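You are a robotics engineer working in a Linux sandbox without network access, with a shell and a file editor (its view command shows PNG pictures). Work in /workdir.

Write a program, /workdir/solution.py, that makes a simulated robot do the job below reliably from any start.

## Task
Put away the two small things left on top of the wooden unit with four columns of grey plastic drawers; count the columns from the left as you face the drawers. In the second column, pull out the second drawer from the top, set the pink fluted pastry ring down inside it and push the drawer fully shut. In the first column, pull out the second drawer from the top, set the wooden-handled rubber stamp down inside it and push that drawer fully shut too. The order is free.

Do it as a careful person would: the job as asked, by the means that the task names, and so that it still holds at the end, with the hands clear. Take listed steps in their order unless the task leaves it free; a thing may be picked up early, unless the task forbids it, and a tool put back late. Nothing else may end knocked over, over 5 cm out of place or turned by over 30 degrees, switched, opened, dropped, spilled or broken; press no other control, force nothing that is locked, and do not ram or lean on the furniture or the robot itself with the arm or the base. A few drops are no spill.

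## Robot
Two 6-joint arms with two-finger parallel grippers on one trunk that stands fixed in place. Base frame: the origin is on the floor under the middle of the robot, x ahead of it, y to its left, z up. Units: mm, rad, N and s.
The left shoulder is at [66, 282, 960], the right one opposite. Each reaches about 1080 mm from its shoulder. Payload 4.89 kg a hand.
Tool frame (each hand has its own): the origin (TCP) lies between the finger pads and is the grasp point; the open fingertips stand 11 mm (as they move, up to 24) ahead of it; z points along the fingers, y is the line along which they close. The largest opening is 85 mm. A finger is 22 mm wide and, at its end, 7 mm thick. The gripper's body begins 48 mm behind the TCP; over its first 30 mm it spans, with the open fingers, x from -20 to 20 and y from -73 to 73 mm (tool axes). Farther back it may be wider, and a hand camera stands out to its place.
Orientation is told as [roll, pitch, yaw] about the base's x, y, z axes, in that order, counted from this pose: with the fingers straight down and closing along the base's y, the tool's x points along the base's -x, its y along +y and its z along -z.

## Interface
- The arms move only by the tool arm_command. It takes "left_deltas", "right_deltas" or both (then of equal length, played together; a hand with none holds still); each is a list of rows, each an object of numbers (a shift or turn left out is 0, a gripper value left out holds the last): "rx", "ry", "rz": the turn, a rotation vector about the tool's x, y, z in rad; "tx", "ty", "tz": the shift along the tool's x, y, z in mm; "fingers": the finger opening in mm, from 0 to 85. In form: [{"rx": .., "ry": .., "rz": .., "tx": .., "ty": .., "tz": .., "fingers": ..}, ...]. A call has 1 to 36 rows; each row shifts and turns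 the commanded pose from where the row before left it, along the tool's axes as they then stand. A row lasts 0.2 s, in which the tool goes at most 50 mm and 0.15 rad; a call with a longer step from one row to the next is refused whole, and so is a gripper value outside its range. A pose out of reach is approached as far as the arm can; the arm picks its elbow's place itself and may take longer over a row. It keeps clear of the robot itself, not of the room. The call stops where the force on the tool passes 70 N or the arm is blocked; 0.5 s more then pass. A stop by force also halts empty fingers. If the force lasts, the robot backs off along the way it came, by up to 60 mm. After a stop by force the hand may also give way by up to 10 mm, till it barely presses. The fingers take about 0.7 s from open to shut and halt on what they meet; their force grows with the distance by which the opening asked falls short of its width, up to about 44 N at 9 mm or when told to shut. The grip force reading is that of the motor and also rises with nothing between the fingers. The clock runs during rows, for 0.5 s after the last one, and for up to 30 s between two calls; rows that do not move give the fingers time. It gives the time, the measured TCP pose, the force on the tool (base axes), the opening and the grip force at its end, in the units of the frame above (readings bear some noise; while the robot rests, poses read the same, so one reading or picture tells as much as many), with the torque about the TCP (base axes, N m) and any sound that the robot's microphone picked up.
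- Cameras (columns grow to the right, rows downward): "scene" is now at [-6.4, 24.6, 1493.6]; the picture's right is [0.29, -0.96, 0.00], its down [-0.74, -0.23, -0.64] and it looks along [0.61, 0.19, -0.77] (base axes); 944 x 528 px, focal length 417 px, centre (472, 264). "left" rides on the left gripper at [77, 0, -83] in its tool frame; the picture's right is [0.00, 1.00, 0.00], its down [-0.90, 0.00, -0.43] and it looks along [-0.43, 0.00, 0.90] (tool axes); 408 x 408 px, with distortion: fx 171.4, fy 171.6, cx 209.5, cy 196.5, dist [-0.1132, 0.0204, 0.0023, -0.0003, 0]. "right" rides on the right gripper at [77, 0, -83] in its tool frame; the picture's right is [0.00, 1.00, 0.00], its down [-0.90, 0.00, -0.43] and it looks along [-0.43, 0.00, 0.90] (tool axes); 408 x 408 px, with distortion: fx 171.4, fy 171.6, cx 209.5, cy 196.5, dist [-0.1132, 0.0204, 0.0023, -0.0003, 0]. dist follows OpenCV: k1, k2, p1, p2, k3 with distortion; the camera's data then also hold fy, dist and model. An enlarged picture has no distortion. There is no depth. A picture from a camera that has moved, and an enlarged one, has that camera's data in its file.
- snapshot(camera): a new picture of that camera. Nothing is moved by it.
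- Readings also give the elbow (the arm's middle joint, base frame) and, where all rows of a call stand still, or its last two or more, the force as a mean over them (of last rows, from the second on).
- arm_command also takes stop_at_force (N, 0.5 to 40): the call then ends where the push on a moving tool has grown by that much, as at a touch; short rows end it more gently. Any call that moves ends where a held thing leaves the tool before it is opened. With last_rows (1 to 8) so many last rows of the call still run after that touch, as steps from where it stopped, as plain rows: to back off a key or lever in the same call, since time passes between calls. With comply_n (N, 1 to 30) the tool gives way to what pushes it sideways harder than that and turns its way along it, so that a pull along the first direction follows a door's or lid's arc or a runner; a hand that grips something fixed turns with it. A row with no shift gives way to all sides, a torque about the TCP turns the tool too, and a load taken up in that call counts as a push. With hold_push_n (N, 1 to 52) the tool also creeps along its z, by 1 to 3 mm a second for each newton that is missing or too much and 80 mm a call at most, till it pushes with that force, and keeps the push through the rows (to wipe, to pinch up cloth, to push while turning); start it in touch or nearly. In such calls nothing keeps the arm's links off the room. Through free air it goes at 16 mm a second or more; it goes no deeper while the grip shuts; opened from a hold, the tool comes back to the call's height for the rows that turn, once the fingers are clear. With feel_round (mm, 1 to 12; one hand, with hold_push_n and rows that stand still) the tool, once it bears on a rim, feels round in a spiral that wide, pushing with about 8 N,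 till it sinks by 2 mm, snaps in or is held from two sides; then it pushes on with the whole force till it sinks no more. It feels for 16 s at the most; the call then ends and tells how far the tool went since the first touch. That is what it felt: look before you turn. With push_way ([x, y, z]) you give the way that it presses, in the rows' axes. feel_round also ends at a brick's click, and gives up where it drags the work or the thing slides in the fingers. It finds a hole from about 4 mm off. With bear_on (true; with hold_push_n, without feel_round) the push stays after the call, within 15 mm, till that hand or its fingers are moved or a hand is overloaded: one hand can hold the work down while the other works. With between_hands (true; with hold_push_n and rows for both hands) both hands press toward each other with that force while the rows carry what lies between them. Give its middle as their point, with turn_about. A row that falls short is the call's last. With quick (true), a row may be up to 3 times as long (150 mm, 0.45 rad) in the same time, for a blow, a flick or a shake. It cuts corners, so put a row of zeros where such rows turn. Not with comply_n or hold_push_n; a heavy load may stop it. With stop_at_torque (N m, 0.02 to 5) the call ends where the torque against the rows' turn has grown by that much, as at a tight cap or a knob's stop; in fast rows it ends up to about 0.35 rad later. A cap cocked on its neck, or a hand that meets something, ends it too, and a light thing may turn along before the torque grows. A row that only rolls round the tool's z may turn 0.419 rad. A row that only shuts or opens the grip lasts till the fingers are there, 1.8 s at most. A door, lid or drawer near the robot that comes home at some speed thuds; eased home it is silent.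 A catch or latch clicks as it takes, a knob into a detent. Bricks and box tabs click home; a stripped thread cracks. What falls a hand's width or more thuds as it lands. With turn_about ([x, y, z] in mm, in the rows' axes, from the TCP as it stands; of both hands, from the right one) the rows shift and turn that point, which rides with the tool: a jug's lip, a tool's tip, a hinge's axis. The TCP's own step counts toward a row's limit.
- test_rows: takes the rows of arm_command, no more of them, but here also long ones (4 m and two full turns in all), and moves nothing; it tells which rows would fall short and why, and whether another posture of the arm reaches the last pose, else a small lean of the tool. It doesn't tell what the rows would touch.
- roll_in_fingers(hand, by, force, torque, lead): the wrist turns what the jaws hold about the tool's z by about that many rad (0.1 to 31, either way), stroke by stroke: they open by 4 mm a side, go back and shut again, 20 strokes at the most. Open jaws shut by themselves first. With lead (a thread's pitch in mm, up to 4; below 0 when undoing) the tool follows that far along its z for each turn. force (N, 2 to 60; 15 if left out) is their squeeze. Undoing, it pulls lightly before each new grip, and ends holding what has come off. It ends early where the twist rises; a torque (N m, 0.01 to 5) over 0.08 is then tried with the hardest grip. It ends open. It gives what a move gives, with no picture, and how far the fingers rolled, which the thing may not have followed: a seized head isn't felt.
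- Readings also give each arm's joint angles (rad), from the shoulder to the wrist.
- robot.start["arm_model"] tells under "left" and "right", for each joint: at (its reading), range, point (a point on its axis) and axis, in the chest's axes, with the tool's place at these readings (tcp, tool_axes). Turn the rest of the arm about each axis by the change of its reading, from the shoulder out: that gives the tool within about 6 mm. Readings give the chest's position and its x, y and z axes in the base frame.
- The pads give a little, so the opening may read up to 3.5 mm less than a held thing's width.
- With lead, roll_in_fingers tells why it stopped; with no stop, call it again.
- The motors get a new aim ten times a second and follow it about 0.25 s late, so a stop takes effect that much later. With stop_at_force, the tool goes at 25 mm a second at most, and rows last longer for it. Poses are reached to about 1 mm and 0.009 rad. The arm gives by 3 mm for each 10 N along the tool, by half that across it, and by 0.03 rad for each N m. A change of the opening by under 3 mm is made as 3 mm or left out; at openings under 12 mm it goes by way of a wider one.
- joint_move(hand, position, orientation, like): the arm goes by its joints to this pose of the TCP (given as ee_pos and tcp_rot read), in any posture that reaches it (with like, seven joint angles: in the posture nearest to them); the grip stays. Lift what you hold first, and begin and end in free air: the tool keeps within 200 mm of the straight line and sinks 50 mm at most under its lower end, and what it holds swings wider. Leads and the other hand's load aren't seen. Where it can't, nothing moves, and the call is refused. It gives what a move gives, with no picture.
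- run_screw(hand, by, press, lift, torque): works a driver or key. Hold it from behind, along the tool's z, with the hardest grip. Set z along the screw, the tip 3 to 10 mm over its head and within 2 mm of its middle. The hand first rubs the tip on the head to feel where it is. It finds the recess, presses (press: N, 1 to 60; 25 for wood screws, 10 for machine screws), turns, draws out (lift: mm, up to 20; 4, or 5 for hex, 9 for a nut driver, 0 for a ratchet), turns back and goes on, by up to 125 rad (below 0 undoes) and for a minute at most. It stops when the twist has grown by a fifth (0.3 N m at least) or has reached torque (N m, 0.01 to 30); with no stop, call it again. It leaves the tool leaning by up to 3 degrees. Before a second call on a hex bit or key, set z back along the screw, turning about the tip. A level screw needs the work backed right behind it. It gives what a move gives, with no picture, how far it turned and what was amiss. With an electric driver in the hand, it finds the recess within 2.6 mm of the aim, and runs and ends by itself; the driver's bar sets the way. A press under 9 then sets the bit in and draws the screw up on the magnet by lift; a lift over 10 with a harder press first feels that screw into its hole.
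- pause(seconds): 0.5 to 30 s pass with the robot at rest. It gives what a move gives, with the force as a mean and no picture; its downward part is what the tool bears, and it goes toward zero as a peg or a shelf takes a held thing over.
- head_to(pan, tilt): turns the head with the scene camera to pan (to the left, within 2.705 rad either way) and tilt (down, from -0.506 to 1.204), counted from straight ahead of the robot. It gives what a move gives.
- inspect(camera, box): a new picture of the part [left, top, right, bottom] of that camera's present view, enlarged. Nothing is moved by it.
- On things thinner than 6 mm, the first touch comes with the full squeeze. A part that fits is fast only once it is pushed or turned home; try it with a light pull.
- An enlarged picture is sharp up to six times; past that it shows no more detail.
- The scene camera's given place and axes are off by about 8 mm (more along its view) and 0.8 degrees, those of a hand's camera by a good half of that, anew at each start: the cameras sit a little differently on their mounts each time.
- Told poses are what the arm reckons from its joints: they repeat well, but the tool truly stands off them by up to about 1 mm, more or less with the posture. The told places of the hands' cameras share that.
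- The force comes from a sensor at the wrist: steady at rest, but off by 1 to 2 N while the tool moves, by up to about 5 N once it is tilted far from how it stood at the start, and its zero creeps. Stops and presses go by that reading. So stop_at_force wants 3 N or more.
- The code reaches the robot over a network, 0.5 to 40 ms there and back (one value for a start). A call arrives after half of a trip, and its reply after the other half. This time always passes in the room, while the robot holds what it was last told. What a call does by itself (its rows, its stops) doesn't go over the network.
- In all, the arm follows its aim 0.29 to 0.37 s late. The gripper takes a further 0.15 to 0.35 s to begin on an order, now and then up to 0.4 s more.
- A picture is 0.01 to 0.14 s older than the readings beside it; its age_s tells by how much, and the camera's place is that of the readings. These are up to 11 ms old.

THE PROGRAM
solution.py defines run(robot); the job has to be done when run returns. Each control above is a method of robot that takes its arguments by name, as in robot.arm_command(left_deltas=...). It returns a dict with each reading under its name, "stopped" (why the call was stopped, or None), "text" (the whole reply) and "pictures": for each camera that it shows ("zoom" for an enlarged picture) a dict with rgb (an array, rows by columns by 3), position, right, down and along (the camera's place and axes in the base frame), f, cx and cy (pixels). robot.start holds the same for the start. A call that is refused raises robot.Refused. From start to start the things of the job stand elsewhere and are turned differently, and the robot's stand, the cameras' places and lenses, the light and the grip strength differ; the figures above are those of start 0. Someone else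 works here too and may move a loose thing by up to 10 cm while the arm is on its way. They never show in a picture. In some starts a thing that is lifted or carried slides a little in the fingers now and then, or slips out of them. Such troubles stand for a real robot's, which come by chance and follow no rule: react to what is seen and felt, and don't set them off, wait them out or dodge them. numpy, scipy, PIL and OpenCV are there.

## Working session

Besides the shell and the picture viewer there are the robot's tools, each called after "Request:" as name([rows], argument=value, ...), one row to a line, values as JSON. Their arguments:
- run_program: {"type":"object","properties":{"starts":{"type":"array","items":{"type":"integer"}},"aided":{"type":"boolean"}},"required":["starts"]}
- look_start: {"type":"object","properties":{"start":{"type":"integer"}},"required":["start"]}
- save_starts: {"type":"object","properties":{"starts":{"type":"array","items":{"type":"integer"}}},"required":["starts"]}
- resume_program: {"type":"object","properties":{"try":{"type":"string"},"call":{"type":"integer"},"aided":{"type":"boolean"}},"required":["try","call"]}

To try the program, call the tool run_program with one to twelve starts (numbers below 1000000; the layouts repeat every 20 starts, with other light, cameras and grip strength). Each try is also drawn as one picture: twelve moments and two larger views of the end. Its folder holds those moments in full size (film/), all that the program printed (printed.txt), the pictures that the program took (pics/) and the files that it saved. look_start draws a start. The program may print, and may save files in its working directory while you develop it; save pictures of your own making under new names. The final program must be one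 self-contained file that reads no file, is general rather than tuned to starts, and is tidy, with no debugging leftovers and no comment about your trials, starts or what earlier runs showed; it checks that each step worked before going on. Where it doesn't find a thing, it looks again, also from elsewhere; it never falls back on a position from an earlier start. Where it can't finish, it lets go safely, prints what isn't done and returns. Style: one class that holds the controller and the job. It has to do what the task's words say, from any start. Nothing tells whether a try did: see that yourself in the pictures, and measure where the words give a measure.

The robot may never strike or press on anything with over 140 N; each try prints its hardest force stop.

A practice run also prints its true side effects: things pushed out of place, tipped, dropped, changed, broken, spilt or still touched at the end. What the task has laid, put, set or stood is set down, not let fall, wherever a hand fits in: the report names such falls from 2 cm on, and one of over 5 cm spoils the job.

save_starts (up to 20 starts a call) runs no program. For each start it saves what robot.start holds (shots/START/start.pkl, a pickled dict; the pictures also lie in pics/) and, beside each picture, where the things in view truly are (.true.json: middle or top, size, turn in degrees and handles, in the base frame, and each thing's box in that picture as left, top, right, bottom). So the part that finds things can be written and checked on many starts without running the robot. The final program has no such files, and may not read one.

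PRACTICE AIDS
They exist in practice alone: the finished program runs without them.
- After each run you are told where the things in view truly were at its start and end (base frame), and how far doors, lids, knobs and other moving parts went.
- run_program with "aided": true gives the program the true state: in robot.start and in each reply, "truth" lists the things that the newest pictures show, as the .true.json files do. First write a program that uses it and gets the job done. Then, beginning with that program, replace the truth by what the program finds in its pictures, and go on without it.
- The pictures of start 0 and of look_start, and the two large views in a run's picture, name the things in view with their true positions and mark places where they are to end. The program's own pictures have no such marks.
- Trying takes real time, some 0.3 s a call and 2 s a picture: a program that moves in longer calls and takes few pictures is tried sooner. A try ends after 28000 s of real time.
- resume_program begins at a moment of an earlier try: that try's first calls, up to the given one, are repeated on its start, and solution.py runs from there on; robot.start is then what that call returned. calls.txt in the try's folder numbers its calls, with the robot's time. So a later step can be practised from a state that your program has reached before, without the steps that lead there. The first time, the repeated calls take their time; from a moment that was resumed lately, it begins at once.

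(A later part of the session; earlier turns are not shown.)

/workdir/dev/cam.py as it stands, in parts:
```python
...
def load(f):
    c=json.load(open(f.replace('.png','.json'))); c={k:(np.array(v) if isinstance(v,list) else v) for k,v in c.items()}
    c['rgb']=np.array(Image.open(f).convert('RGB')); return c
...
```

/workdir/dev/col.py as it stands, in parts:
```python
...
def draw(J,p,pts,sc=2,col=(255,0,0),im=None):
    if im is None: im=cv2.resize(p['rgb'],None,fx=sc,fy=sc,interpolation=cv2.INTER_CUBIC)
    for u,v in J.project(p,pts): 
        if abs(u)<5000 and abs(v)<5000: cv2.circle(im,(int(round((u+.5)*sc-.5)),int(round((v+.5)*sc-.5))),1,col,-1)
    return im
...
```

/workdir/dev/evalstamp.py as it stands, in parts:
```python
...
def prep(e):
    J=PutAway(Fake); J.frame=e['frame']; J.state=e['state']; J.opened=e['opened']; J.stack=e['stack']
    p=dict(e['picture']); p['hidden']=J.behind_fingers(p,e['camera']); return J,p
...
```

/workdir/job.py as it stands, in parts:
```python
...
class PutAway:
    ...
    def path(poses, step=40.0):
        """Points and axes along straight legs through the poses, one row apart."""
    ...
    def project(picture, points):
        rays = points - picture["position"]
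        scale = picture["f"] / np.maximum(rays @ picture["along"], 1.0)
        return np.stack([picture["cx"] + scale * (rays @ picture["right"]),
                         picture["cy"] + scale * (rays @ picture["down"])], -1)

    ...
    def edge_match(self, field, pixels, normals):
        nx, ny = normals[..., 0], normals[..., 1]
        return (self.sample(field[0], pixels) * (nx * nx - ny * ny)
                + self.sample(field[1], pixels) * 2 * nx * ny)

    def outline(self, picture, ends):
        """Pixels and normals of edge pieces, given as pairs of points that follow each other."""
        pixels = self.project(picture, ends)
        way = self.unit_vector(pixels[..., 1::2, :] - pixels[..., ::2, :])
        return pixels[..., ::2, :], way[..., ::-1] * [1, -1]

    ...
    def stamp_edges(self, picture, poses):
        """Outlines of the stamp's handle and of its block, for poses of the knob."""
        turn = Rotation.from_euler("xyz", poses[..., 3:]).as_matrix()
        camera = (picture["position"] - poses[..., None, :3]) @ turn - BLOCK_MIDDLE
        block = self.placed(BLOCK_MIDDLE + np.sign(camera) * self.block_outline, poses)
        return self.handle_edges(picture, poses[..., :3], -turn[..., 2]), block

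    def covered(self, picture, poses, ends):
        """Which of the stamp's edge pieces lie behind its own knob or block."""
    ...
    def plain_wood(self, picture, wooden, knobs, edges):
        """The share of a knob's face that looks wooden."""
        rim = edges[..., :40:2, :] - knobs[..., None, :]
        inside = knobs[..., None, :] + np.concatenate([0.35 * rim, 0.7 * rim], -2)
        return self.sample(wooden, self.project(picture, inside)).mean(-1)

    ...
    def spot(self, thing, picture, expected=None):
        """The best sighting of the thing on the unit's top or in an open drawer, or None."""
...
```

Request:
run_program(starts=[60,61,62,63,64,65,66,67,68,69,70,71])

```text
start 60: the program ran to its end; ended at 183 s after 89 calls; force stops 0; side effects: none; picture: runs/011_start60/film.png
truly, at the start (base frame, mm): second column fifth drawer middle [980.0, -57.0, 508.0], slid to 0.0 (shut 0.0, open 320.0); fluted pastry cutter middle [820.0, -290.0, 727.0], turned 0.0 degrees; first column fifth drawer middle [980.0, 278.0, 508.0], slid to 0.0 (shut 0.0, open 320.0); rubber stamp middle [823.0, 303.0, 751.0], turned 11.0 degrees; letter tray middle [973.0, -85.0, 919.0], turned -82.0 degrees; letter tray middle [973.0, -86.0, 873.0], turned -82.0 degrees
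truly, at the end (base frame, mm): second column fifth drawer middle [980.0, -57.0, 508.0], slid to -0.0 (shut 0.0, open 320.0); first column fifth drawer middle [980.0, 278.0, 508.0], slid to -0.0 (shut 0.0, open 320.0); rubber stamp middle [939.0, 280.0, 531.0], turned 11.0 degrees
truly, parts that move: second column fifth drawer slides from 0 (shut) to 320 (open) mm: 0 at the start, 0 to 237.9 on the way, -0 at the end; first column fifth drawer slides from 0 (shut) to 320 (open) mm: 0 at the start, 0 to 238.3 on the way, -0 at the end; second column top drawer slides from 0 (shut) to 320 (open) mm: 0 at the start, 0 to 0 on the way, 0 at the end; second column fourth drawer slides from 0 (shut) to 320 (open) mm: 0 at the start, 0 to 0 on the way, 0 at the end; first column top drawer slides from 0 (shut) to 320 (open) mm: 0 at the start, 0 to 0 on the way, 0 at the end; second column third drawer slides from 0 (shut) to 320 (open) mm: 0 at the start, 0 to 0 on the way, 0 at the end; third column fifth drawer slides from 0 (shut) to 320 (open) mm: 0 at the start, 0 to 0 on the way, 0 at the end; third column top drawer slides from 0 (shut) to 320 (open) mm: 0 at the start, 0 to 0 on the way, 0 at the end

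start 61: the program ran to its end; ended at 177 s after 87 calls; force stops 0; side effects: none; picture: runs/011_start61/film.png
truly, at the start (base frame, mm): second column fifth drawer middle [980.0, -7.0, 508.0], slid to 0.0 (shut 0.0, open 320.0); fluted pastry cutter middle [820.0, -240.0, 727.0], turned 0.0 degrees; first column fifth drawer middle [980.0, 328.0, 508.0], slid to 0.0 (shut 0.0, open 320.0); rubber stamp middle [817.0, 272.0, 751.0], turned -34.0 degrees; letter tray middle [973.0, -35.0, 919.0], turned -82.0 degrees; drawing paper sheet middle [973.0, 331.0, 712.0], its own corners [[823.0, 416.0, 712.0], [844.0, 217.0, 712.0], [1123.0, 246.0, 712.0], [1102.0, 445.0, 712.0]], 100% lying open; letter tray middle [973.0, -36.0, 873.0], turned -82.0 degrees; letter tray middle [973.0, -35.0, 827.0], turned -82.0 degrees
truly, at the end (base frame, mm): second column fifth drawer middle [980.0, -7.0, 508.0], slid to -0.0 (shut 0.0, open 320.0); first column fifth drawer middle [980.0, 328.0, 508.0], slid to -0.0 (shut 0.0, open 320.0); rubber stamp middle [939.0, 327.0, 531.0], turned -34.0 degrees
truly, parts that move: second column fifth drawer slides from 0 (shut) to 320 (open) mm: 0 at the start, 0 to 236 on the way, -0 at the end; first column fifth drawer slides from 0 (shut) to 320 (open) mm: 0 at the start, 0 to 237.7 on the way, -0 at the end; second column top drawer slides from 0 (shut) to 320 (open) mm: 0 at the start, 0 to 0 on the way, 0 at the end; second column fourth drawer slides from 0 (shut) to 320 (open) mm: 0 at the start, 0 to 0 on the way, 0 at the end; second column third drawer slides from 0 (shut) to 320 (open) mm: 0 at the start, 0 to 0 on the way, 0 at the end; first column top drawer slides from 0 (shut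) to 320 (open) mm: 0 at the start, 0 to 0 on the way, 0 at the end; third column fifth drawer slides from 0 (shut) to 320 (open) mm: 0 at the start, 0 to 0 on the way, 0 at the end; third column top drawer slides from 0 (shut) to 320 (open) mm: 0 at the start, 0 to 0 on the way, 0 at the end

start 62: the program ran to its end; ended at 184 s after 89 calls; force stops 0; side effects: none; picture: runs/011_start62/film.png
truly, at the start (base frame, mm): second column fifth drawer middle [980.0, -157.0, 508.0], slid to 0.0 (shut 0.0, open 320.0); fluted pastry cutter middle [820.0, -390.0, 727.0], turned 0.0 degrees; first column fifth drawer middle [980.0, 178.0, 508.0], slid to 0.0 (shut 0.0, open 320.0); rubber stamp middle [1000.0, 71.0, 751.0], turned -47.0 degrees; letter tray middle [973.0, -184.0, 919.0], turned -82.0 degrees; letter tray middle [973.0, -185.0, 873.0], turned -82.0 degrees; drawing paper sheet middle [973.0, -579.0, 712.0], its own corners [[841.0, -422.0, 712.0], [825.0, -721.0, 712.0], [1105.0, -736.0, 712.0], [1121.0, -436.0, 713.0]], 100% lying open; drawing paper sheet middle [973.0, 181.0, 712.0], its own corners [[823.0, 266.0, 712.0], [844.0, 67.0, 712.0], [1123.0, 96.0, 712.0], [1102.0, 295.0, 712.0]], 100% lying open; letter tray middle [973.0, -184.0, 827.0], turned -82.0 degrees; letter tray middle [973.0, -185.0, 781.0], turned -82.0 degrees; letter tray middle [973.0, -184.0, 735.0], turned -82.0 degrees
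truly, at the end (base frame, mm): second column fifth drawer middle [980.0, -157.0, 508.0], slid to -0.0 (shut 0.0, open 320.0); first column fifth drawer middle [980.0, 178.0, 508.0], slid to -0.0 (shut 0.0, open 320.0); rubber stamp middle [938.0, 180.0, 531.0], turned -48.0 degrees; first column fifth drawer top [988.0, 178.0, 492.0], turned -90.0 degrees
truly, parts that move: second column fifth drawer slides from 0 (shut) to 320 (open) mm: 0 at the start, 0 to 237.2 on the way, -0 at the end; first column fifth drawer slides from 0 (shut) to 320 (open) mm: 0 at the start, 0 to 236.5 on the way, -0 at the end; second column top drawer slides from 0 (shut) to 320 (open) mm: 0 at the start, 0 to 0 on the way, 0 at the end; second column fourth drawer slides from 0 (shut) to 320 (open) mm: 0 at the start, 0 to 0 on the way, 0 at the end; second column third drawer slides from 0 (shut) to 320 (open) mm: 0 at the start, 0 to 0 on the way, 0 at the end; first column top drawer slides from 0 (shut) to 320 (open) mm: 0 at the start, 0 to 0 on the way, 0 at the end; third column fifth drawer slides from 0 (shut) to 320 (open) mm: 0 at the start, 0 to 0 on the way, 0 at the end; second column second drawer slides from 0 (shut) to 320 (open) mm: 0 at the start, 0 to 0 on the way, 0 at the end

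start 63: the program ran to its end; ended at 183 s after 88 calls; force stops 0; side effects: none; picture: runs/011_start63/film.png
truly, at the start (base frame, mm): second column fifth drawer middle [930.0, -57.0, 508.0], slid to 0.0 (shut 0.0, open 320.0); fluted pastry cutter middle [770.0, -290.0, 727.0], turned 0.0 degrees; first column fifth drawer middle [930.0, 278.0, 508.0], slid to 0.0 (shut 0.0, open 320.0); rubber stamp middle [862.0, 169.0, 751.0], turned 165.0 degrees; letter tray middle [923.0, -85.0, 919.0], turned -82.0 degrees; letter tray middle [923.0, -86.0, 873.0], turned -82.0 degrees; letter tray middle [923.0, -85.0, 827.0], turned -82.0 degrees; letter tray middle [923.0, -86.0, 781.0], turned -82.0 degrees; letter tray middle [923.0, -85.0, 735.0], turned -82.0 degrees; drawing paper sheet middle [923.0, 281.0, 712.0], its own corners [[773.0, 366.0, 712.0], [794.0, 167.0, 712.0], [1073.0, 196.0, 712.0], [1052.0, 395.0, 712.0]], 100% lying open; drawing paper sheet middle [923.0, -479.0, 712.0], its own corners [[791.0, -322.0, 712.0], [775.0, -622.0, 712.0], [1055.0, -636.0, 712.0], [1071.0, -337.0, 713.0]], 100% lying open; second column top drawer middle [930.0, -57.0, 607.0], slid to 0.0 (shut 0.0, open 320.0); third column top drawer middle [930.0, -392.0, 607.0], slid to 0.0 (shut 0.0, open 320.0)
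truly, at the end (base frame, mm): second column fifth drawer middle [930.0, -57.0, 508.0], slid to -0.0 (shut 0.0, open 320.0); fluted pastry cutter middle [888.0, -57.0, 507.0], turned -1.0 degrees; first column fifth drawer middle [930.0, 278.0, 508.0], slid to -0.0 (shut 0.0, open 320.0); rubber stamp middle [887.0, 280.0, 531.0], turned 165.0 degrees
truly, parts that move: second column fifth drawer slides from 0 (shut) to 320 (open) mm: 0 at the start, 0 to 237.9 on the way, -0 at the end; first column fifth drawer slides from 0 (shut) to 320 (open) mm: 0 at the start, 0 to 237.8 on the way, -0 at the end; second column top drawer slides from 0 (shut) to 320 (open) mm: 0 at the start, 0 to 0 on the way, 0 at the end; third column top drawer slides from 0 (shut) to 320 (open) mm: 0 at the start, 0 to 0 on the way, 0 at the end; second column fourth drawer slides from 0 (shut) to 320 (open) mm: 0 at the start, 0 to 0 on the way, 0 at the end; first column top drawer slides from 0 (shut) to 320 (open) mm: 0 at the start, 0 to 0 on the way, 0 at the end; second column third drawer slides from 0 (shut) to 320 (open) mm: 0 at the start, 0 to 0 on the way, 0 at the end; third column fifth drawer slides from 0 (shut) to 320 (open) mm: 0 at the start, 0 to 0 on the way, 0 at the end

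start 64: the program ran to its end; ended at 177 s after 88 calls; force stops 0; side effects: none; picture: runs/011_start64/film.png
truly, at the start (base frame, mm): second column fifth drawer middle [930.0, -7.0, 508.0], slid to 0.0 (shut 0.0, open 320.0); fluted pastry cutter middle [770.0, -240.0, 727.0], turned 0.0 degrees; first column fifth drawer middle [930.0, 328.0, 508.0], slid to 0.0 (shut 0.0, open 320.0); rubber stamp middle [784.0, 272.0, 751.0], turned 127.0 degrees; drawing paper sheet middle [923.0, 331.0, 712.0], its own corners [[773.0, 416.0, 712.0], [794.0, 217.0, 712.0], [1073.0, 246.0, 712.0], [1052.0, 445.0, 712.0]], 100% lying open; letter tray middle [923.0, -35.0, 919.0], turned -82.0 degrees; letter tray middle [923.0, -36.0, 873.0], turned -82.0 degrees; letter tray middle [923.0, -35.0, 827.0], turned -82.0 degrees; letter tray middle [923.0, -36.0, 781.0], turned -82.0 degrees
truly, at the end (base frame, mm): second column fifth drawer middle [930.0, -7.0, 508.0], slid to -0.0 (shut 0.0, open 320.0); first column fifth drawer middle [930.0, 328.0, 508.0], slid to -0.0 (shut 0.0, open 320.0); rubber stamp middle [890.0, 328.0, 531.0], turned 126.0 degrees
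truly, parts that move: second column fifth drawer slides from 0 (shut) to 320 (open) mm: 0 at the start, 0 to 236.7 on the way, -0 at the end; first column fifth drawer slides from 0 (shut) to 320 (open) mm: 0 at the start, 0 to 238.1 on the way, -0 at the end; second column top drawer slides from 0 (shut) to 320 (open) mm: 0 at the start, 0 to 0 on the way, 0 at the end; second column fourth drawer slides from 0 (shut) to 320 (open) mm: 0 at the start, 0 to 0 on the way, 0 at the end; second column third drawer slides from 0 (shut) to 320 (open) mm: 0 at the start, 0 to 0 on the way, 0 at the end; third column fifth drawer slides from 0 (shut) to 320 (open) mm: 0 at the start, 0 to 0 on the way, 0 at the end; third column top drawer slides from 0 (shut) to 320 (open) mm: 0 at the start, 0 to 0 on the way, 0 at the end; first column top drawer slides from 0 (shut) to 320 (open) mm: 0 at the start, 0 to 0 on the way, 0 at the end

start 65: the program ran to its end; ended at 186 s after 89 calls; force stops 0; side effects: none; picture: runs/011_start65/film.png
truly, at the start (base frame, mm): second column fifth drawer middle [980.0, -57.0, 508.0], slid to 0.0 (shut 0.0, open 320.0); fluted pastry cutter middle [820.0, -290.0, 727.0], turned 0.0 degrees; first column fifth drawer middle [980.0, 278.0, 508.0], slid to 0.0 (shut 0.0, open 320.0); rubber stamp middle [1014.0, 146.0, 751.0], turned 171.0 degrees; letter tray middle [973.0, -85.0, 919.0], turned -82.0 degrees; letter tray middle [973.0, -86.0, 873.0], turned -82.0 degrees; letter tray middle [973.0, -85.0, 827.0], turned -82.0 degrees; letter tray middle [973.0, -86.0, 781.0], turned -82.0 degrees; letter tray middle [973.0, -85.0, 735.0], turned -82.0 degrees; drawing paper sheet middle [973.0, -479.0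, 712.0], its own corners [[841.0, -322.0, 712.0], [825.0, -622.0, 712.0], [1105.0, -636.0, 712.0], [1121.0, -337.0, 713.0]], 100% lying open; drawing paper sheet middle [973.0, 281.0, 712.0], its own corners [[823.0, 366.0, 712.0], [844.0, 167.0, 712.0], [1123.0, 196.0, 712.0], [1102.0, 395.0, 712.0]], 100% lying open; third column top drawer middle [980.0, -392.0, 607.0], slid to 0.0 (shut 0.0, open 320.0)
truly, at the end (base frame, mm): second column fifth drawer middle [980.0, -57.0, 508.0], slid to -0.0 (shut 0.0, open 320.0); fluted pastry cutter middle [939.0, -56.0, 507.0], turned 0.0 degrees; first column fifth drawer middle [980.0, 278.0, 508.0], slid to -0.0 (shut 0.0, open 320.0); rubber stamp middle [937.0, 275.0, 531.0], turned 171.0 degrees
truly, parts that move: second column fifth drawer slides from 0 (shut) to 320 (open) mm: 0 at the start, 0 to 236.6 on the way, -0 at the end; first column fifth drawer slides from 0 (shut) to 320 (open) mm: 0 at the start, 0 to 237.1 on the way, -0 at the end; third column top drawer slides from 0 (shut) to 320 (open) mm: 0 at the start, 0 to 0 on the way, 0 at the end; second column top drawer slides from 0 (shut) to 320 (open) mm: 0 at the start, 0 to 0 on the way, 0 at the end; second column fourth drawer slides from 0 (shut) to 320 (open) mm: 0 at the start, 0 to 0 on the way, 0 at the end; second column third drawer slides from 0 (shut) to 320 (open) mm: 0 at the start, 0 to 0 on the way, 0 at the end; third column fifth drawer slides from 0 (shut) to 320 (open) mm: 0 at the start, 0 to 0 on the way, 0 at the end; first column top drawer slides from 0 (shut) to 320 (open) mm: 0 at the start, 0 to 0 on the way, 0 at the end

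start 66: the program ran to its end; ended at 181 s after 89 calls; force stops 0; side effects: none; picture: runs/011_start66/film.png
truly, at the start (base frame, mm): second column fifth drawer middle [930.0, -107.0, 508.0], slid to 0.0 (shut 0.0, open 320.0); fluted pastry cutter middle [770.0, -340.0, 727.0], turned 0.0 degrees; first column fifth drawer middle [930.0, 228.0, 508.0], slid to 0.0 (shut 0.0, open 320.0); rubber stamp middle [780.0, 99.0, 751.0], turned -148.0 degrees; drawing paper sheet middle [923.0, 231.0, 712.0], its own corners [[773.0, 316.0, 712.0], [794.0, 117.0, 712.0], [1073.0, 146.0, 712.0], [1052.0, 345.0, 712.0]], 100% lying open; letter tray middle [923.0, -135.0, 919.0], turned -82.0 degrees; letter tray middle [923.0, -136.0, 873.0], turned -82.0 degrees; first column top drawer middle [930.0, 228.0, 607.0], slid to 0.0 (shut 0.0, open 320.0); letter tray middle [923.0, -135.0, 827.0], turned -82.0 degrees; letter tray middle [923.0, -136.0, 781.0], turned -82.0 degrees
truly, at the end (base frame, mm): second column fifth drawer middle [930.0, -107.0, 508.0], slid to -0.0 (shut 0.0, open 320.0); fluted pastry cutter middle [887.0, -107.0, 507.0], turned 0.0 degrees; first column fifth drawer middle [930.0, 228.0, 508.0], slid to -0.0 (shut 0.0, open 320.0); rubber stamp middle [887.0, 230.0, 531.0], turned -147.0 degrees
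truly, parts that move: second column fifth drawer slides from 0 (shut) to 320 (open) mm: 0 at the start, 0 to 237.9 on the way, -0 at the end; first column fifth drawer slides from 0 (shut) to 320 (open) mm: 0 at the start, 0 to 238.1 on the way, -0 at the end; first column top drawer slides from 0 (shut) to 320 (open) mm: 0 at the start, 0 to 0 on the way, 0 at the end; second column top drawer slides from 0 (shut) to 320 (open) mm: 0 at the start, 0 to 0 on the way, 0 at the end; second column fourth drawer slides from 0 (shut) to 320 (open) mm: 0 at the start, 0 to 0 on the way, 0 at the end; second column third drawer slides from 0 (shut) to 320 (open) mm: 0 at the start, 0 to 0 on the way, 0 at the end; third column fifth drawer slides from 0 (shut) to 320 (open) mm: 0 at the start, 0 to 0 on the way, 0 at the end; third column top drawer slides from 0 (shut) to 320 (open) mm: 0 at the start, 0 to 0 on the way, 0 at the end

start 67: the program ran to its end; ended at 191 s after 96 calls; force stops 0; side effects: none; picture: runs/011_start67/film.png
truly, at the start (base frame, mm): second column fifth drawer middle [1030.0, -57.0, 508.0], slid to 0.0 (shut 0.0, open 320.0); fluted pastry cutter middle [870.0, -290.0, 727.0], turned 0.0 degrees; first column fifth drawer middle [1030.0, 278.0, 508.0], slid to 0.0 (shut 0.0, open 320.0); rubber stamp middle [895.0, 160.0, 751.0], turned 149.0 degrees
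truly, at the end (base frame, mm): second column fifth drawer middle [1030.0, -57.0, 508.0], slid to -0.0 (shut 0.0, open 320.0); fluted pastry cutter middle [987.0, -53.0, 507.0], turned 3.0 degrees; first column fifth drawer middle [1030.0, 278.0, 508.0], slid to -0.0 (shut 0.0, open 320.0); rubber stamp middle [988.0, 280.0, 531.0], turned 151.0 degrees
truly, parts that move: second column fifth drawer slides from 0 (shut) to 320 (open) mm: 0 at the start, 0 to 236.9 on the way, -0 at the end; first column fifth drawer slides from 0 (shut) to 320 (open) mm: 0 at the start, 0 to 237.7 on the way, -0 at the end; second column top drawer slides from 0 (shut) to 320 (open) mm: 0 at the start, 0 to 0 on the way, 0 at the end; second column fourth drawer slides from 0 (shut) to 320 (open) mm: 0 at the start, 0 to 0 on the way, 0 at the end; second column third drawer slides from 0 (shut) to 320 (open) mm: 0 at the start, 0 to 0 on the way, 0 at the end; first column top drawer slides from 0 (shut) to 320 (open) mm: 0 at the start, 0 to 0 on the way, 0 at the end; third column fifth drawer slides from 0 (shut) to 320 (open) mm: 0 at the start, 0 to 0 on the way, 0 at the end; third column top drawer slides from 0 (shut) to 320 (open) mm: 0 at the start, 0 to 0 on the way, 0 at the end

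start 68: the program ran to its end; ended at 184 s after 88 calls; force stops 0; side effects: none; picture: runs/011_start68/film.png
truly, at the start (base frame, mm): second column fifth drawer middle [980.0, -107.0, 508.0], slid to 0.0 (shut 0.0, open 320.0); fluted pastry cutter middle [820.0, -340.0, 727.0], turned 0.0 degrees; first column fifth drawer middle [980.0, 228.0, 508.0], slid to 0.0 (shut 0.0, open 320.0); rubber stamp middle [797.0, 79.0, 751.0], turned -7.0 degrees; drawing paper sheet middle [973.0, 231.0, 712.0], its own corners [[823.0, 316.0, 712.0], [844.0, 117.0, 712.0], [1123.0, 146.0, 712.0], [1102.0, 345.0, 712.0]], 100% lying open; letter tray middle [973.0, -135.0, 919.0], turned -82.0 degrees; letter tray middle [973.0, -136.0, 873.0], turned -82.0 degrees
truly, at the end (base frame, mm): second column fifth drawer middle [980.0, -107.0, 508.0], slid to -0.0 (shut 0.0, open 320.0); fluted pastry cutter middle [938.0, -102.0, 507.0], turned 0.0 degrees; first column fifth drawer middle [980.0, 228.0, 508.0], slid to -0.0 (shut 0.0, open 320.0); rubber stamp middle [940.0, 230.0, 531.0], turned -6.0 degrees
truly, parts that move: second column fifth drawer slides from 0 (shut) to 320 (open) mm: 0 at the start, 0 to 235.7 on the way, -0 at the end; first column fifth drawer slides from 0 (shut) to 320 (open) mm: 0 at the start, 0 to 237.5 on the way, -0 at the end; second column top drawer slides from 0 (shut) to 320 (open) mm: 0 at the start, 0 to 0 on the way, 0 at the end; second column fourth drawer slides from 0 (shut) to 320 (open) mm: 0 at the start, 0 to 0 on the way, 0 at the end; second column third drawer slides from 0 (shut) to 320 (open) mm: 0 at the start, 0 to 0 on the way, 0 at the end; first column top drawer slides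 from 0 (shut) to 320 (open) mm: 0 at the start, 0 to 0 on the way, 0 at the end; third column fifth drawer slides from 0 (shut) to 320 (open) mm: 0 at the start, 0 to 0 on the way, 0 at the end; third column top drawer slides from 0 (shut) to 320 (open) mm: 0 at the start, 0 to 0 on the way, 0 at the end

start 69: the program ran to its end; ended at 180 s after 89 calls; force stops 0; side effects: none; picture: runs/011_start69/film.png
truly, at the start (base frame, mm): second column fifth drawer middle [930.0, 43.0, 508.0], slid to 0.0 (shut 0.0, open 320.0); fluted pastry cutter middle [770.0, -190.0, 727.0], turned 0.0 degrees; first column fifth drawer middle [930.0, 378.0, 508.0], slid to 0.0 (shut 0.0, open 320.0); rubber stamp middle [759.0, 386.0, 751.0], turned -41.0 degrees; letter tray middle [923.0, 15.0, 919.0], turned -82.0 degrees; letter tray middle [923.0, 14.0, 873.0], turned -82.0 degrees; letter tray middle [923.0, 15.0, 827.0], turned -82.0 degrees; letter tray middle [923.0, 14.0, 781.0], turned -82.0 degrees; letter tray middle [923.0, 15.0, 735.0], turned -82.0 degrees; drawing paper sheet middle [923.0, 381.0, 712.0], its own corners [[773.0, 466.0, 712.0], [794.0, 267.0, 712.0], [1073.0, 296.0, 712.0], [1052.0, 495.0, 712.0]], 100% lying open
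truly, at the end (base frame, mm): second column fifth drawer middle [930.0, 43.0, 508.0], slid to -0.0 (shut 0.0, open 320.0); fluted pastry cutter middle [885.0, 43.0, 507.0], turned 0.0 degrees; first column fifth drawer middle [930.0, 378.0, 508.0], slid to -0.0 (shut 0.0, open 320.0); rubber stamp middle [890.0, 379.0, 531.0], turned -41.0 degrees
truly, parts that move: second column fifth drawer slides from 0 (shut) to 320 (open) mm: 0 at the start, 0 to 237.6 on the way, -0 at the end; first column fifth drawer slides from 0 (shut) to 320 (open) mm: 0 at the start, 0 to 238 on the way, -0 at the end; second column top drawer slides from 0 (shut) to 320 (open) mm: 0 at the start, 0 to 0 on the way, 0 at the end; second column fourth drawer slides from 0 (shut) to 320 (open) mm: 0 at the start, 0 to 0 on the way, 0 at the end; second column third drawer slides from 0 (shut) to 320 (open) mm: 0 at the start, 0 to 0 on the way, 0 at the end; first column top drawer slides from 0 (shut) to 320 (open) mm: 0 at the start, 0 to 0 on the way, 0 at the end; third column fifth drawer slides from 0 (shut) to 320 (open) mm: 0 at the start, 0 to 0 on the way, 0 at the end; third column top drawer slides from 0 (shut) to 320 (open) mm: 0 at the start, 0 to 0 on the way, 0 at the end

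start 70: the program ran to its end; ended at 184 s after 89 calls; force stops 0; side effects: none; picture: runs/011_start70/film.png
truly, at the start (base frame, mm): second column fifth drawer middle [1030.0, -57.0, 508.0], slid to 0.0 (shut 0.0, open 320.0); fluted pastry cutter middle [870.0, -290.0, 727.0], turned 0.0 degrees; first column fifth drawer middle [1030.0, 278.0, 508.0], slid to 0.0 (shut 0.0, open 320.0); rubber stamp middle [857.0, 174.0, 751.0], turned -102.0 degrees; letter tray middle [1023.0, -85.0, 919.0], turned -82.0 degrees; letter tray middle [1023.0, -86.0, 873.0], turned -82.0 degrees; letter tray middle [1023.0, -85.0, 827.0], turned -82.0 degrees; letter tray middle [1023.0, -86.0, 781.0], turned -82.0 degrees; drawing paper sheet middle [1023.0, -479.0, 712.0], its own corners [[891.0, -322.0, 712.0], [875.0, -622.0, 712.0], [1155.0, -636.0, 712.0], [1171.0, -337.0, 713.0]], 100% lying open; letter tray middle [1023.0, -85.0, 735.0], turned -82.0 degrees
truly, at the end (base frame, mm): second column fifth drawer middle [1030.0, -57.0, 508.0], slid to -0.0 (shut 0.0, open 320.0); fluted pastry cutter middle [990.0, -55.0, 507.0], turned 0.0 degrees; first column fifth drawer middle [1030.0, 278.0, 508.0], slid to -0.0 (shut 0.0, open 320.0); rubber stamp middle [986.0, 279.0, 531.0], turned -102.0 degrees
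truly, parts that move: second column fifth drawer slides from 0 (shut) to 320 (open) mm: 0 at the start, 0 to 238.2 on the way, -0 at the end; first column fifth drawer slides from 0 (shut) to 320 (open) mm: 0 at the start, 0 to 237.8 on the way, -0 at the end; second column top drawer slides from 0 (shut) to 320 (open) mm: 0 at the start, 0 to 0 on the way, 0 at the end; second column fourth drawer slides from 0 (shut) to 320 (open) mm: 0 at the start, 0 to 0 on the way, 0 at the end; second column third drawer slides from 0 (shut) to 320 (open) mm: 0 at the start, 0 to 0 on the way, 0 at the end; first column top drawer slides from 0 (shut) to 320 (open) mm: 0 at the start, 0 to 0 on the way, 0 at the end; third column fifth drawer slides from 0 (shut) to 320 (open) mm: 0 at the start, 0 to 0 on the way, 0 at the end; third column top drawer slides from 0 (shut) to 320 (open) mm: 0 at the start, 0 to 0 on the way, 0 at the end

start 71: the program ran to its end; ended at 184 s after 88 calls; force stops 0; side effects: none; picture: runs/011_start71/film.png
truly, at the start (base frame, mm): second column fifth drawer middle [930.0, -157.0, 508.0], slid to 0.0 (shut 0.0, open 320.0); fluted pastry cutter middle [770.0, -390.0, 727.0], turned 0.0 degrees; first column fifth drawer middle [930.0, 178.0, 508.0], slid to 0.0 (shut 0.0, open 320.0); rubber stamp middle [787.0, 52.0, 751.0], turned 103.0 degrees; letter tray middle [923.0, -185.0, 919.0], turned -82.0 degrees; letter tray middle [923.0, -186.0, 873.0], turned -82.0 degrees; letter tray middle [923.0, -185.0, 827.0], turned -82.0 degrees; letter tray middle [923.0, -186.0, 781.0], turned -82.0 degrees; letter tray middle [923.0, -185.0, 735.0], turned -82.0 degrees; drawing paper sheet middle [923.0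, 181.0, 712.0], its own corners [[773.0, 266.0, 712.0], [794.0, 67.0, 712.0], [1073.0, 96.0, 712.0], [1052.0, 295.0, 712.0]], 100% lying open; second column top drawer middle [930.0, -157.0, 607.0], slid to 0.0 (shut 0.0, open 320.0)
truly, at the end (base frame, mm): second column fifth drawer middle [930.0, -157.0, 508.0], slid to -0.0 (shut 0.0, open 320.0); fluted pastry cutter middle [886.0, -155.0, 507.0], turned 0.0 degrees; first column fifth drawer middle [930.0, 178.0, 508.0], slid to -0.0 (shut 0.0, open 320.0); rubber stamp middle [869.0, 181.0, 531.0], turned 105.0 degrees
truly, parts that move: second column fifth drawer slides from 0 (shut) to 320 (open) mm: 0 at the start, 0 to 236.6 on the way, -0 at the end; first column fifth drawer slides from 0 (shut) to 320 (open) mm: 0 at the start, 0 to 237.4 on the way, -0 at the end; second column top drawer slides from 0 (shut) to 320 (open) mm: 0 at the start, 0 to 0 on the way, 0 at the end; second column fourth drawer slides from 0 (shut) to 320 (open) mm: 0 at the start, 0 to 0 on the way, 0 at the end; second column third drawer slides from 0 (shut) to 320 (open) mm: 0 at the start, 0 to 0 on the way, 0 at the end; first column top drawer slides from 0 (shut) to 320 (open) mm: 0 at the start, 0 to 0 on the way, 0 at the end; third column fifth drawer slides from 0 (shut) to 320 (open) mm: 0 at the start, 0 to 0 on the way, 0 at the end; third column top drawer slides from 0 (shut) to 320 (open) mm: 0 at the start, 0 to 0 on the way, 0 at the end
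```

```bash
cd /workdir; python dev/brief.py 'runs/011*'
```

```text
011_start60 unit0.69 st[208,-364,97] cal[4, 2, 4] r(50,-570,727|0.86) col(-0.3°|0.58) p1.0 r(53,-567,727|0.83) touch z523 r(-69,-335,507|0.68) p0.0 cal[1, 0, -3] s(52,23,774|0.70) col(-0.8°|0.66) p0.3 s(52,25,774|0.69) touch z558 s(-69,1,554|0.73) p0.3
011_start61 unit0.70 st[207,-364,97] cal[1, 0, -2] r(50,-569,727|0.90) col(-0.7°|0.60) p1.9 r(54,-568,727|0.85) touch z524 r(-69,-335,507|0.87) p-0.1 cal[1, 0, -7] s(47,-57,774|0.65) col(-0.1°|0.65) p0.1 s(46,-57,774|0.65) touch z558 s(-70,-2,554|0.70) p0.1
011_start62 unit0.68 st[209,-365,97] cal[-1, -5, 3] r(49,-570,727|0.86) col(-0.5°|0.58) p0.8 r(53,-570,727|0.79) touch z523 r(-70,-335,507|0.80) p-0.0 cal[-2, 2, -4] s(227,-110,774|0.58) col(-0.0°|0.65) p1.4 s(229,-108,774|0.58) touch z558 s(-69,0,554|0.66) p-0.0
011_start63 unit0.66 st[209,-364,97] cal[-3, -7, 2] r(50,-569,727|0.87) col(0.1°|0.58) p-0.0 r(51,-568,727|0.87) touch z523 r(-68,-333,507|0.80) p-0.1 cal[0, 1, 4] s(141,-109,774|0.58) col(-0.3°|0.66) p0.9 s(143,-108,774|0.56) touch z557 s(-71,1,554|0.68) p0.1
011_start64 unit0.62 st[208,-364,98] cal[3, 5, -10] r(52,-572,727|0.84) col(-0.2°|0.57) p-1.1 r(51,-568,727|0.86) touch z523 r(-70,-334,507|0.77) p-0.2 cal[0, -2, 9] s(63,-54,774|0.61) col(0.1°|0.64) p-0.0 s(62,-57,774|0.64) touch z558 s(-69,-0,554|0.66) p-0.1
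011_start65 unit0.60 st[208,-364,97] cal[3, 0, 0] r(52,-572,727|0.87) col(-0.2°|0.56) p-0.9 r(50,-569,727|0.82) touch z522 r(-68,-334,507|0.79) p0.3 cal[6, -3, -4] s(243,-130,774|0.52) col(-0.7°|0.66) p2.0 s(243,-129,774|0.61) touch z559 s(-71,-3,554|0.70) p0.1
011_start66 unit0.59 st[208,-361,97] cal[4, -3, -14] r(51,-569,727|0.83) col(-0.1°|0.59) p-2.2 r(50,-568,727|0.85) touch z522 r(-71,-335,507|0.75) p0.2 cal[-8, 0, 8] s(60,-124,774|0.48) col(-0.2°|0.66) p1.9 s(61,-130,774|0.58) touch z558 s(-69,-0,554|0.65) p-0.1
011_start67 unit0.71 st[207,-365,97] cal[0, -2, -2] r(50,-570,727|0.87) col(-0.6°|0.54) p-0.8 r(52,-572,727|0.82) touch z522 r(-68,-334,507|0.71) p-0.0 cal[-2, -6, 0] s(74,-120,774|0.54) col(-0.1°|0.64) p-0.7 s(75,-120,774|0.54) SLIP s(58,-122,774|0.52) s(58,-123,774|0.56) touch z559 s(-70,1,554|0.68) p0.0
011_start68 unit0.68 st[208,-365,97] cal[-4, 3, 0] r(50,-570,727|0.85) col(-1.8°|0.57) p-0.7 r(57,-569,727|0.84) touch z523 r(-68,-335,507|0.74) p-0.2 cal[7, 2, -5] s(26,-152,774|0.65) col(-0.7°|0.66) p-0.2 s(27,-151,774|0.69) touch z558 s(-69,-1,554|0.73) p0.1
011_start69 unit0.60 st[206,-363,97] cal[-1, 1, 6] r(50,-567,727|0.88) col(0.3°|0.62) p1.7 r(50,-569,727|0.85) touch z522 r(-70,-335,507|0.83) p0.0 cal[2, 1, 6] s(40,8,774|0.63) col(-0.2°|0.67) p1.5 s(38,7,774|0.67) touch z558 s(-68,1,554|0.64) p0.0
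011_start70 unit0.70 st[208,-366,97] cal[1, -2, -6] r(50,-569,727|0.89) col(-0.1°|0.62) p-0.1 r(51,-569,727|0.85) touch z522 r(-67,-334,507|0.83) p-0.0 cal[0, 1, -1] s(36,-106,774|0.64) col(-0.2°|0.66) p1.5 s(38,-105,774|0.46) touch z558 s(-71,-0,554|0.49) p0.1
011_start71 unit0.66 st[208,-364,97] cal[-8, 4, 6] r(50,-570,727|0.88) col(-0.4°|0.59) p1.0 r(53,-569,727|0.84) touch z523 r(-69,-334,507|0.85) p0.0 cal[3, -3, -2] s(64,-129,774|0.59) col(-0.2°|0.69) p1.5 s(67,-127,774|0.59) touch z558 s(-87,1,554|0.66) p0.1
```

View /workdir/runs/011_start67/film.png

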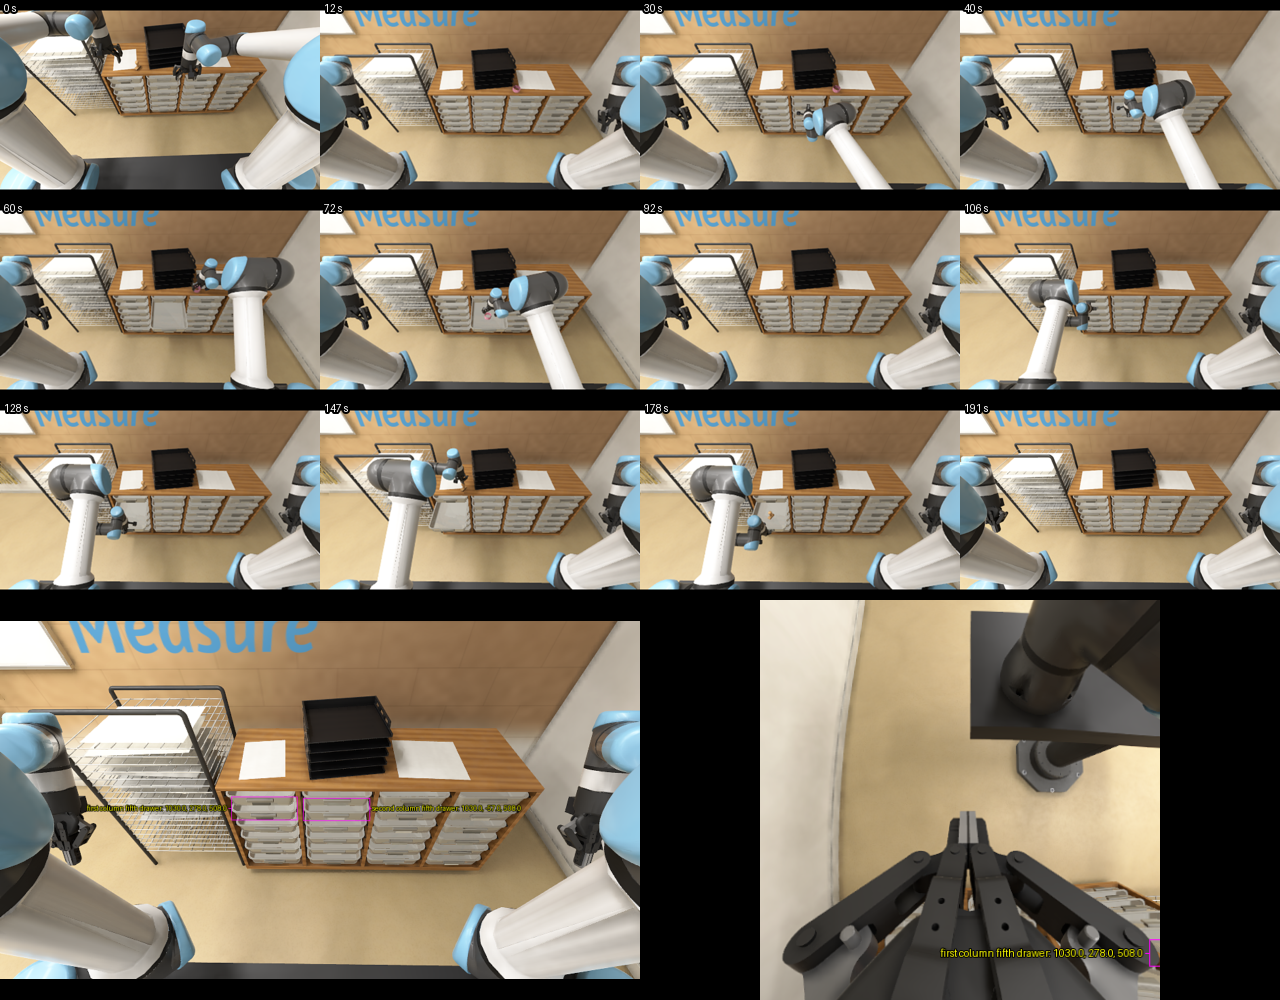

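```bash
cd /workdir; head -42 runs/011_start68/trace.txt | cut -c1-170; python - <<'EOF'
import sys; sys.path.insert(0,'/workdir/dev')
from col import *
ims=[]
L=pickle.load(open('runs/011_start70/log.pkl','rb'))
for e in L:
    if e['camera']=='left' and 'calibrate' not in e['why'] and 'settle_frame' not in e['why']: ims.append(cv2.resize(e['picture']['rgb'],(500,500)))
L=pickle.load(open('runs/011_start68/log.pkl','rb'))
for e in L:
    if e['camera']=='right' and 'settle_frame' in e['why']: ims.append(cv2.resize(e['picture']['rgb'],(500,500)))
cv2.imwrite('/tmp/o.png',np.hstack(ims)[...,::-1])
EOF
```

```text
  3s l n13 [329.6 560.1 980. ] F [0.6, -0.7, 0.0] w 85.2 0.0  
  6s r n11 [ 329.9 -559.1  980.1] F [2.3, -1.1, -0.5] w 85.2 0.1  
unit [741.1 222.3 -12.2] [-0.15  1.08  0.19] 0.68 true None
stack [ 208.4 -365.    96.8]
calibrate right [-4.2  2.9 -0.5]
  11s r n1 [-414.1 -781.2  979.9] F [2.4, -1.5, -0.6] w 85.2 0.0  
spot ring (array([  49.6, -570.3,  727. ]), array([0., 0., 1.]), 0.85) true None cpu 0.1
  12s r n1 [-413.1 -781.2  979.7] F [1.8, -1.4, -0.5] w 48.4 0.0  
  16s r n16 [-119.  -336.1  680.4] F [-1.2, -0.5, 0.9] w 48.4 0.2  
column 1 [779.4 228.8   0. ] -1.77 0.57 true None
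  19s r n1 [-145.6 -347.8  680.3] F [-1.2, -1.0, 0.6] w 0.0 23.2  
  20s r n5 [ -46.4 -335.3  552.1] F [-1.3, 0.1, 1.1] w 0.0 23.5  
  23s r n12 [ -26.8 -334.7  552. ] F [-2.5, -0.1, 0.7] w 0.0 23.6 stopped in row 10 (right hand): the force on the tool changed by as much as was asked; the commanded pos
  24s r n3 [ -63.7 -335.5  599.2] F [-1.0, 0.2, 0.3] w 0.0 23.6  
press_home -0.650241177012191
  26s r n1 [ -64.4 -335.5  599.5] F [-1.1, 0.3, 0.3] w 48.0 0.1  
  29s r n14 [ -62.5 -335.4  581.1] F [-1.1, 0.2, 1.7] w 48.0 0.1  
  30s r n1 [ -30.3 -335.3  565. ] F [-1.6, 0.0, 2.1] w 48.0 0.1  
  32s r n5 [  -9.  -334.2  552.9] F [-1.9, -0.2, 1.3] w 48.0 0.0  
  34s r n1 [  -9.8 -334.2  551.4] F [-3.8, 0.1, 1.4] w 34.0 28.7  
  36s r n7 [ -98.3 -336.7  551.8] F [0.1, -5.2, -2.7] w 34.0 28.7  
  38s r n1 [ -98.1 -336.6  551.8] F [-1.3, -0.3, 0.9] w 56.4 0.0  
  40s r n8 [ -85.7 -333.3  557.1] F [0.3, -0.2, 0.7] w 56.4 0.1  
  41s r n1 [ -83.3 -335.2  556.3] F [0.1, -0.7, 0.1] w 56.4 0.0  
  43s r n1 [ -83.4 -335.3  556.3] F [0.5, 0.0, 0.8] w 19.6 28.9  
  46s r n11 [-233.4 -339.9  556.5] F [2.9, -24.3, 9.5] w 19.6 28.6  
  48s r n1 [-233.7 -339.9  556.6] F [-0.2, -0.8, 0.3] w 56.4 0.0  
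  50s r n3 [-246.8 -333.7  622.2] F [0.4, -0.1, -0.5] w 56.4 0.0  
  50s r n1 [-243.4 -338.5  626.4] F [0.1, -0.1, 0.2] w 56.8 0.0  
  52s r n1 [-243.6 -339.   626.5] F [-0.3, 0.0, 0.2] w 85.2 0.0  
plan z (array([ 0.23,  0.11, -0.97]), 'y', array([-0.42,  0.91,  0.  ]), ((-70, -335.0, 492.0),)) cpu 0.4
  58s r n23 [  25.3 -582.7  829. ] F [-0.7, -1.0, 1.2] w 85.2 0.0  
spot ring (array([  56.6, -569. ,  727. ]), array([0., 0., 1.]), 0.84) true None cpu 0.1
  59s r n3 [  40.1 -576.   791.9] F [0.2, -0.8, 0.5] w 85.2 0.1  
  62s r n11 [  52.8 -571.2  743.3] F [-0.3, -0.5, 0.7] w 85.2 0.1  
  64s r n1 [  52.7 -571.2  743.2] F [-0.2, -0.7, 0.8] w 61.6 29.2  
  71s r n31 [ -73.1 -336.3  553.1] F [0.0, -0.6, 0.8] w 61.6 27.9  
  74s r n12 [ -72.6 -336.4  523.4] F [0.3, -0.2, 0.8] w 61.6 28.9 stopped in row 10 (right hand): the force on the tool changed by as much as was asked; the commanded pos
  75s r n1 [ -72.6 -336.4  523.4] F [0.2, -0.7, 0.5] w 85.2 0.0  
  76s r n4 [ -94.5 -347.1  610. ] F [0.2, -0.9, 0.1] w 85.2 0.1  
spot ring (array([ -67.9, -335. ,  507. ]), array([0., 0., 1.]), 0.74) true None cpu 0.1
  78s r n1 [ -94.6 -347.2  610.1] F [0.2, -1.0, 0.1] w 0.0 23.2  
```

View /tmp/o.png

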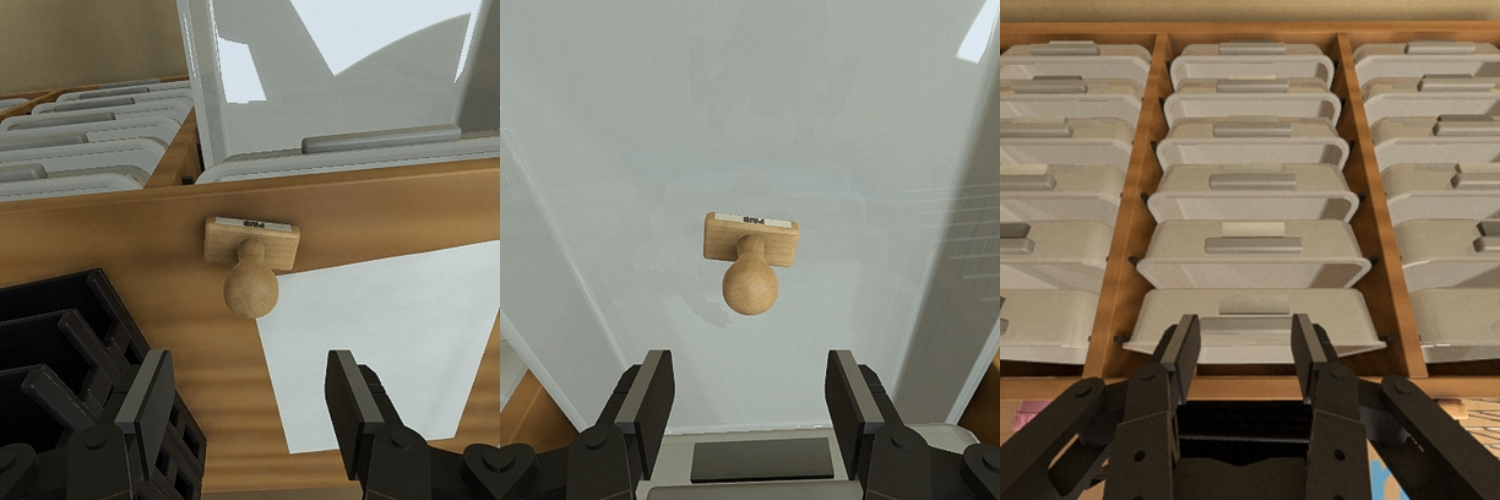

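```bash
cd /workdir; export OMP_NUM_THREADS=1; python - <<'EOF'
import glob,re,numpy as np
np.set_printoptions(suppress=True,precision=2,linewidth=200)
rows=[]
for d in sorted(glob.glob('runs/00[789]*')+glob.glob('runs/01*')):
    u=None;c=[]
    for l in open(d+'/trace.txt'):
        n=[float(x) for x in re.findall(r'-?\d+\.?\d*(?:e-?\d+)?',l)]
        if l.startswith('unit'): u=n[5]
        if l.startswith('column'): c.append(n[4])
    if len(c)>=2: rows.append([u,*c[:2]])
rows=np.array(rows); print(rows.T); print(rows.mean(0),rows.std(0))
EOF
python - <<'EOF'
import sys; sys.path.insert(0,'/workdir/dev')
from evalstamp import *
np.set_printoptions(precision=2)
L=pickle.load(open('runs/011_start70/log.pkl','rb')); ims=[]
for e in L:
    if e['camera']=='left' and 'calibrate' not in e['why'] and 'settle_frame' not in e['why']:
        J,p=prep(e); got=[]
        orig=J.rate_stamp
        def rs(pic,field,wooden,poses):
            r=orig(pic,field,wooden,poses)
            if poses.ndim==1: got.append((float(r),poses,field,wooden))
            return r
        J.rate_stamp=rs; J.spot('stamp',p)
        r,pose,field,wooden=max(got,key=lambda g:g[0])
        h,b=J.stamp_edges(p,pose); print(r,pose,J.plain_wood(p,wooden,pose[:3],h))
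        for ends in (h,b): print(J.edge_match(field,*J.outline(p,ends))*~J.covered(p,pose,ends))
        im=draw(J,p,np.r_[h,b][::2],2); u,v=(J.project(p,pose[:3])*2).astype(int); ims.append(im[v-220:v+100,u-160:u+160]); 
        w=cv2.resize(np.dstack([wooden]*3)*255,None,fx=2,fy=2).astype(np.uint8); ims.append(w[v-220:v+100,u-160:u+160])
cv2.imwrite('/tmp/o.png',np.hstack(ims)[...,::-1])
EOF
```

```text
[[ 0.15 -0.36  0.08  0.62 -0.71  0.72  0.04 -0.94 -0.46 -0.4  -0.26  0.93 -0.44  0.08  0.79 -0.73  0.14  0.   -0.05  0.75  0.71 -0.35 -0.23 -0.25 -0.69  0.19  0.51 -0.44 -0.26]
 [-0.04 -0.18 -0.39 -0.1  -0.23 -0.08 -0.87 -0.67 -0.68  0.02 -0.18 -0.29  0.45 -0.3  -0.77 -0.34  0.   -0.35 -0.74 -0.48  0.06 -0.24 -0.22 -0.12 -0.55 -1.77  0.27 -0.12 -0.4 ]
 [-0.85  0.25 -0.31 -0.32 -0.5   0.15 -0.17 -0.68 -0.25 -0.16 -0.5   0.48 -0.19  0.26 -0.05 -0.66 -0.54 -0.82 -0.11 -0.02 -0.35  0.05 -0.66 -0.2  -0.13 -0.65 -0.16 -0.17 -0.2 ]]
[-0.03 -0.32 -0.26] [0.51 0.41 0.32]
0.4621351254841808 [  38.34 -105.26  774.      0.      0.      1.24] 1.0
[ 0.12  0.78  0.86  0.86  0.85  0.85  0.85  0.87  0.88 -0.28  0.61  0.48  0.66  0.34  0.67  0.8   0.81  0.78  0.78  0.58 -0.    0.39  0.36 -0.12  0.12  0.46  0.6   0.87 -0.4   0.29  0.26  0.35  0.85
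  0.84]
[ 0.41  0.44  0.42  0.79  0.88  0.79 -0.06  0.82  0.55 -0.74  0.74  0.86  0.7  -0.   -0.   -0.   -0.67  0.48  0.66  0.89  0.86 -0.44  0.11  0.48]
0.4912096353470702 [-70.96  -0.39 554.     0.     0.     1.32] 1.0
[ 0.75  0.78  0.8   0.78  0.78  0.78  0.78  0.81  0.84  0.85  0.87  0.91  0.9   0.9   0.89  0.92  0.91  0.91  0.91  0.91  0.78  0.05 -0.08  0.27  0.85  0.73 -0.31  0.85 -0.04  0.01  0.55  0.43  0.81
  0.78]
[ 0.47  0.31  0.34  0.8   0.41  0.74 -0.22  0.    0.    0.24  0.06  0.    0.29 -0.2   0.   -0.   -0.51  0.82  0.83  0.73  0.74  0.38  0.78  0.59]
```

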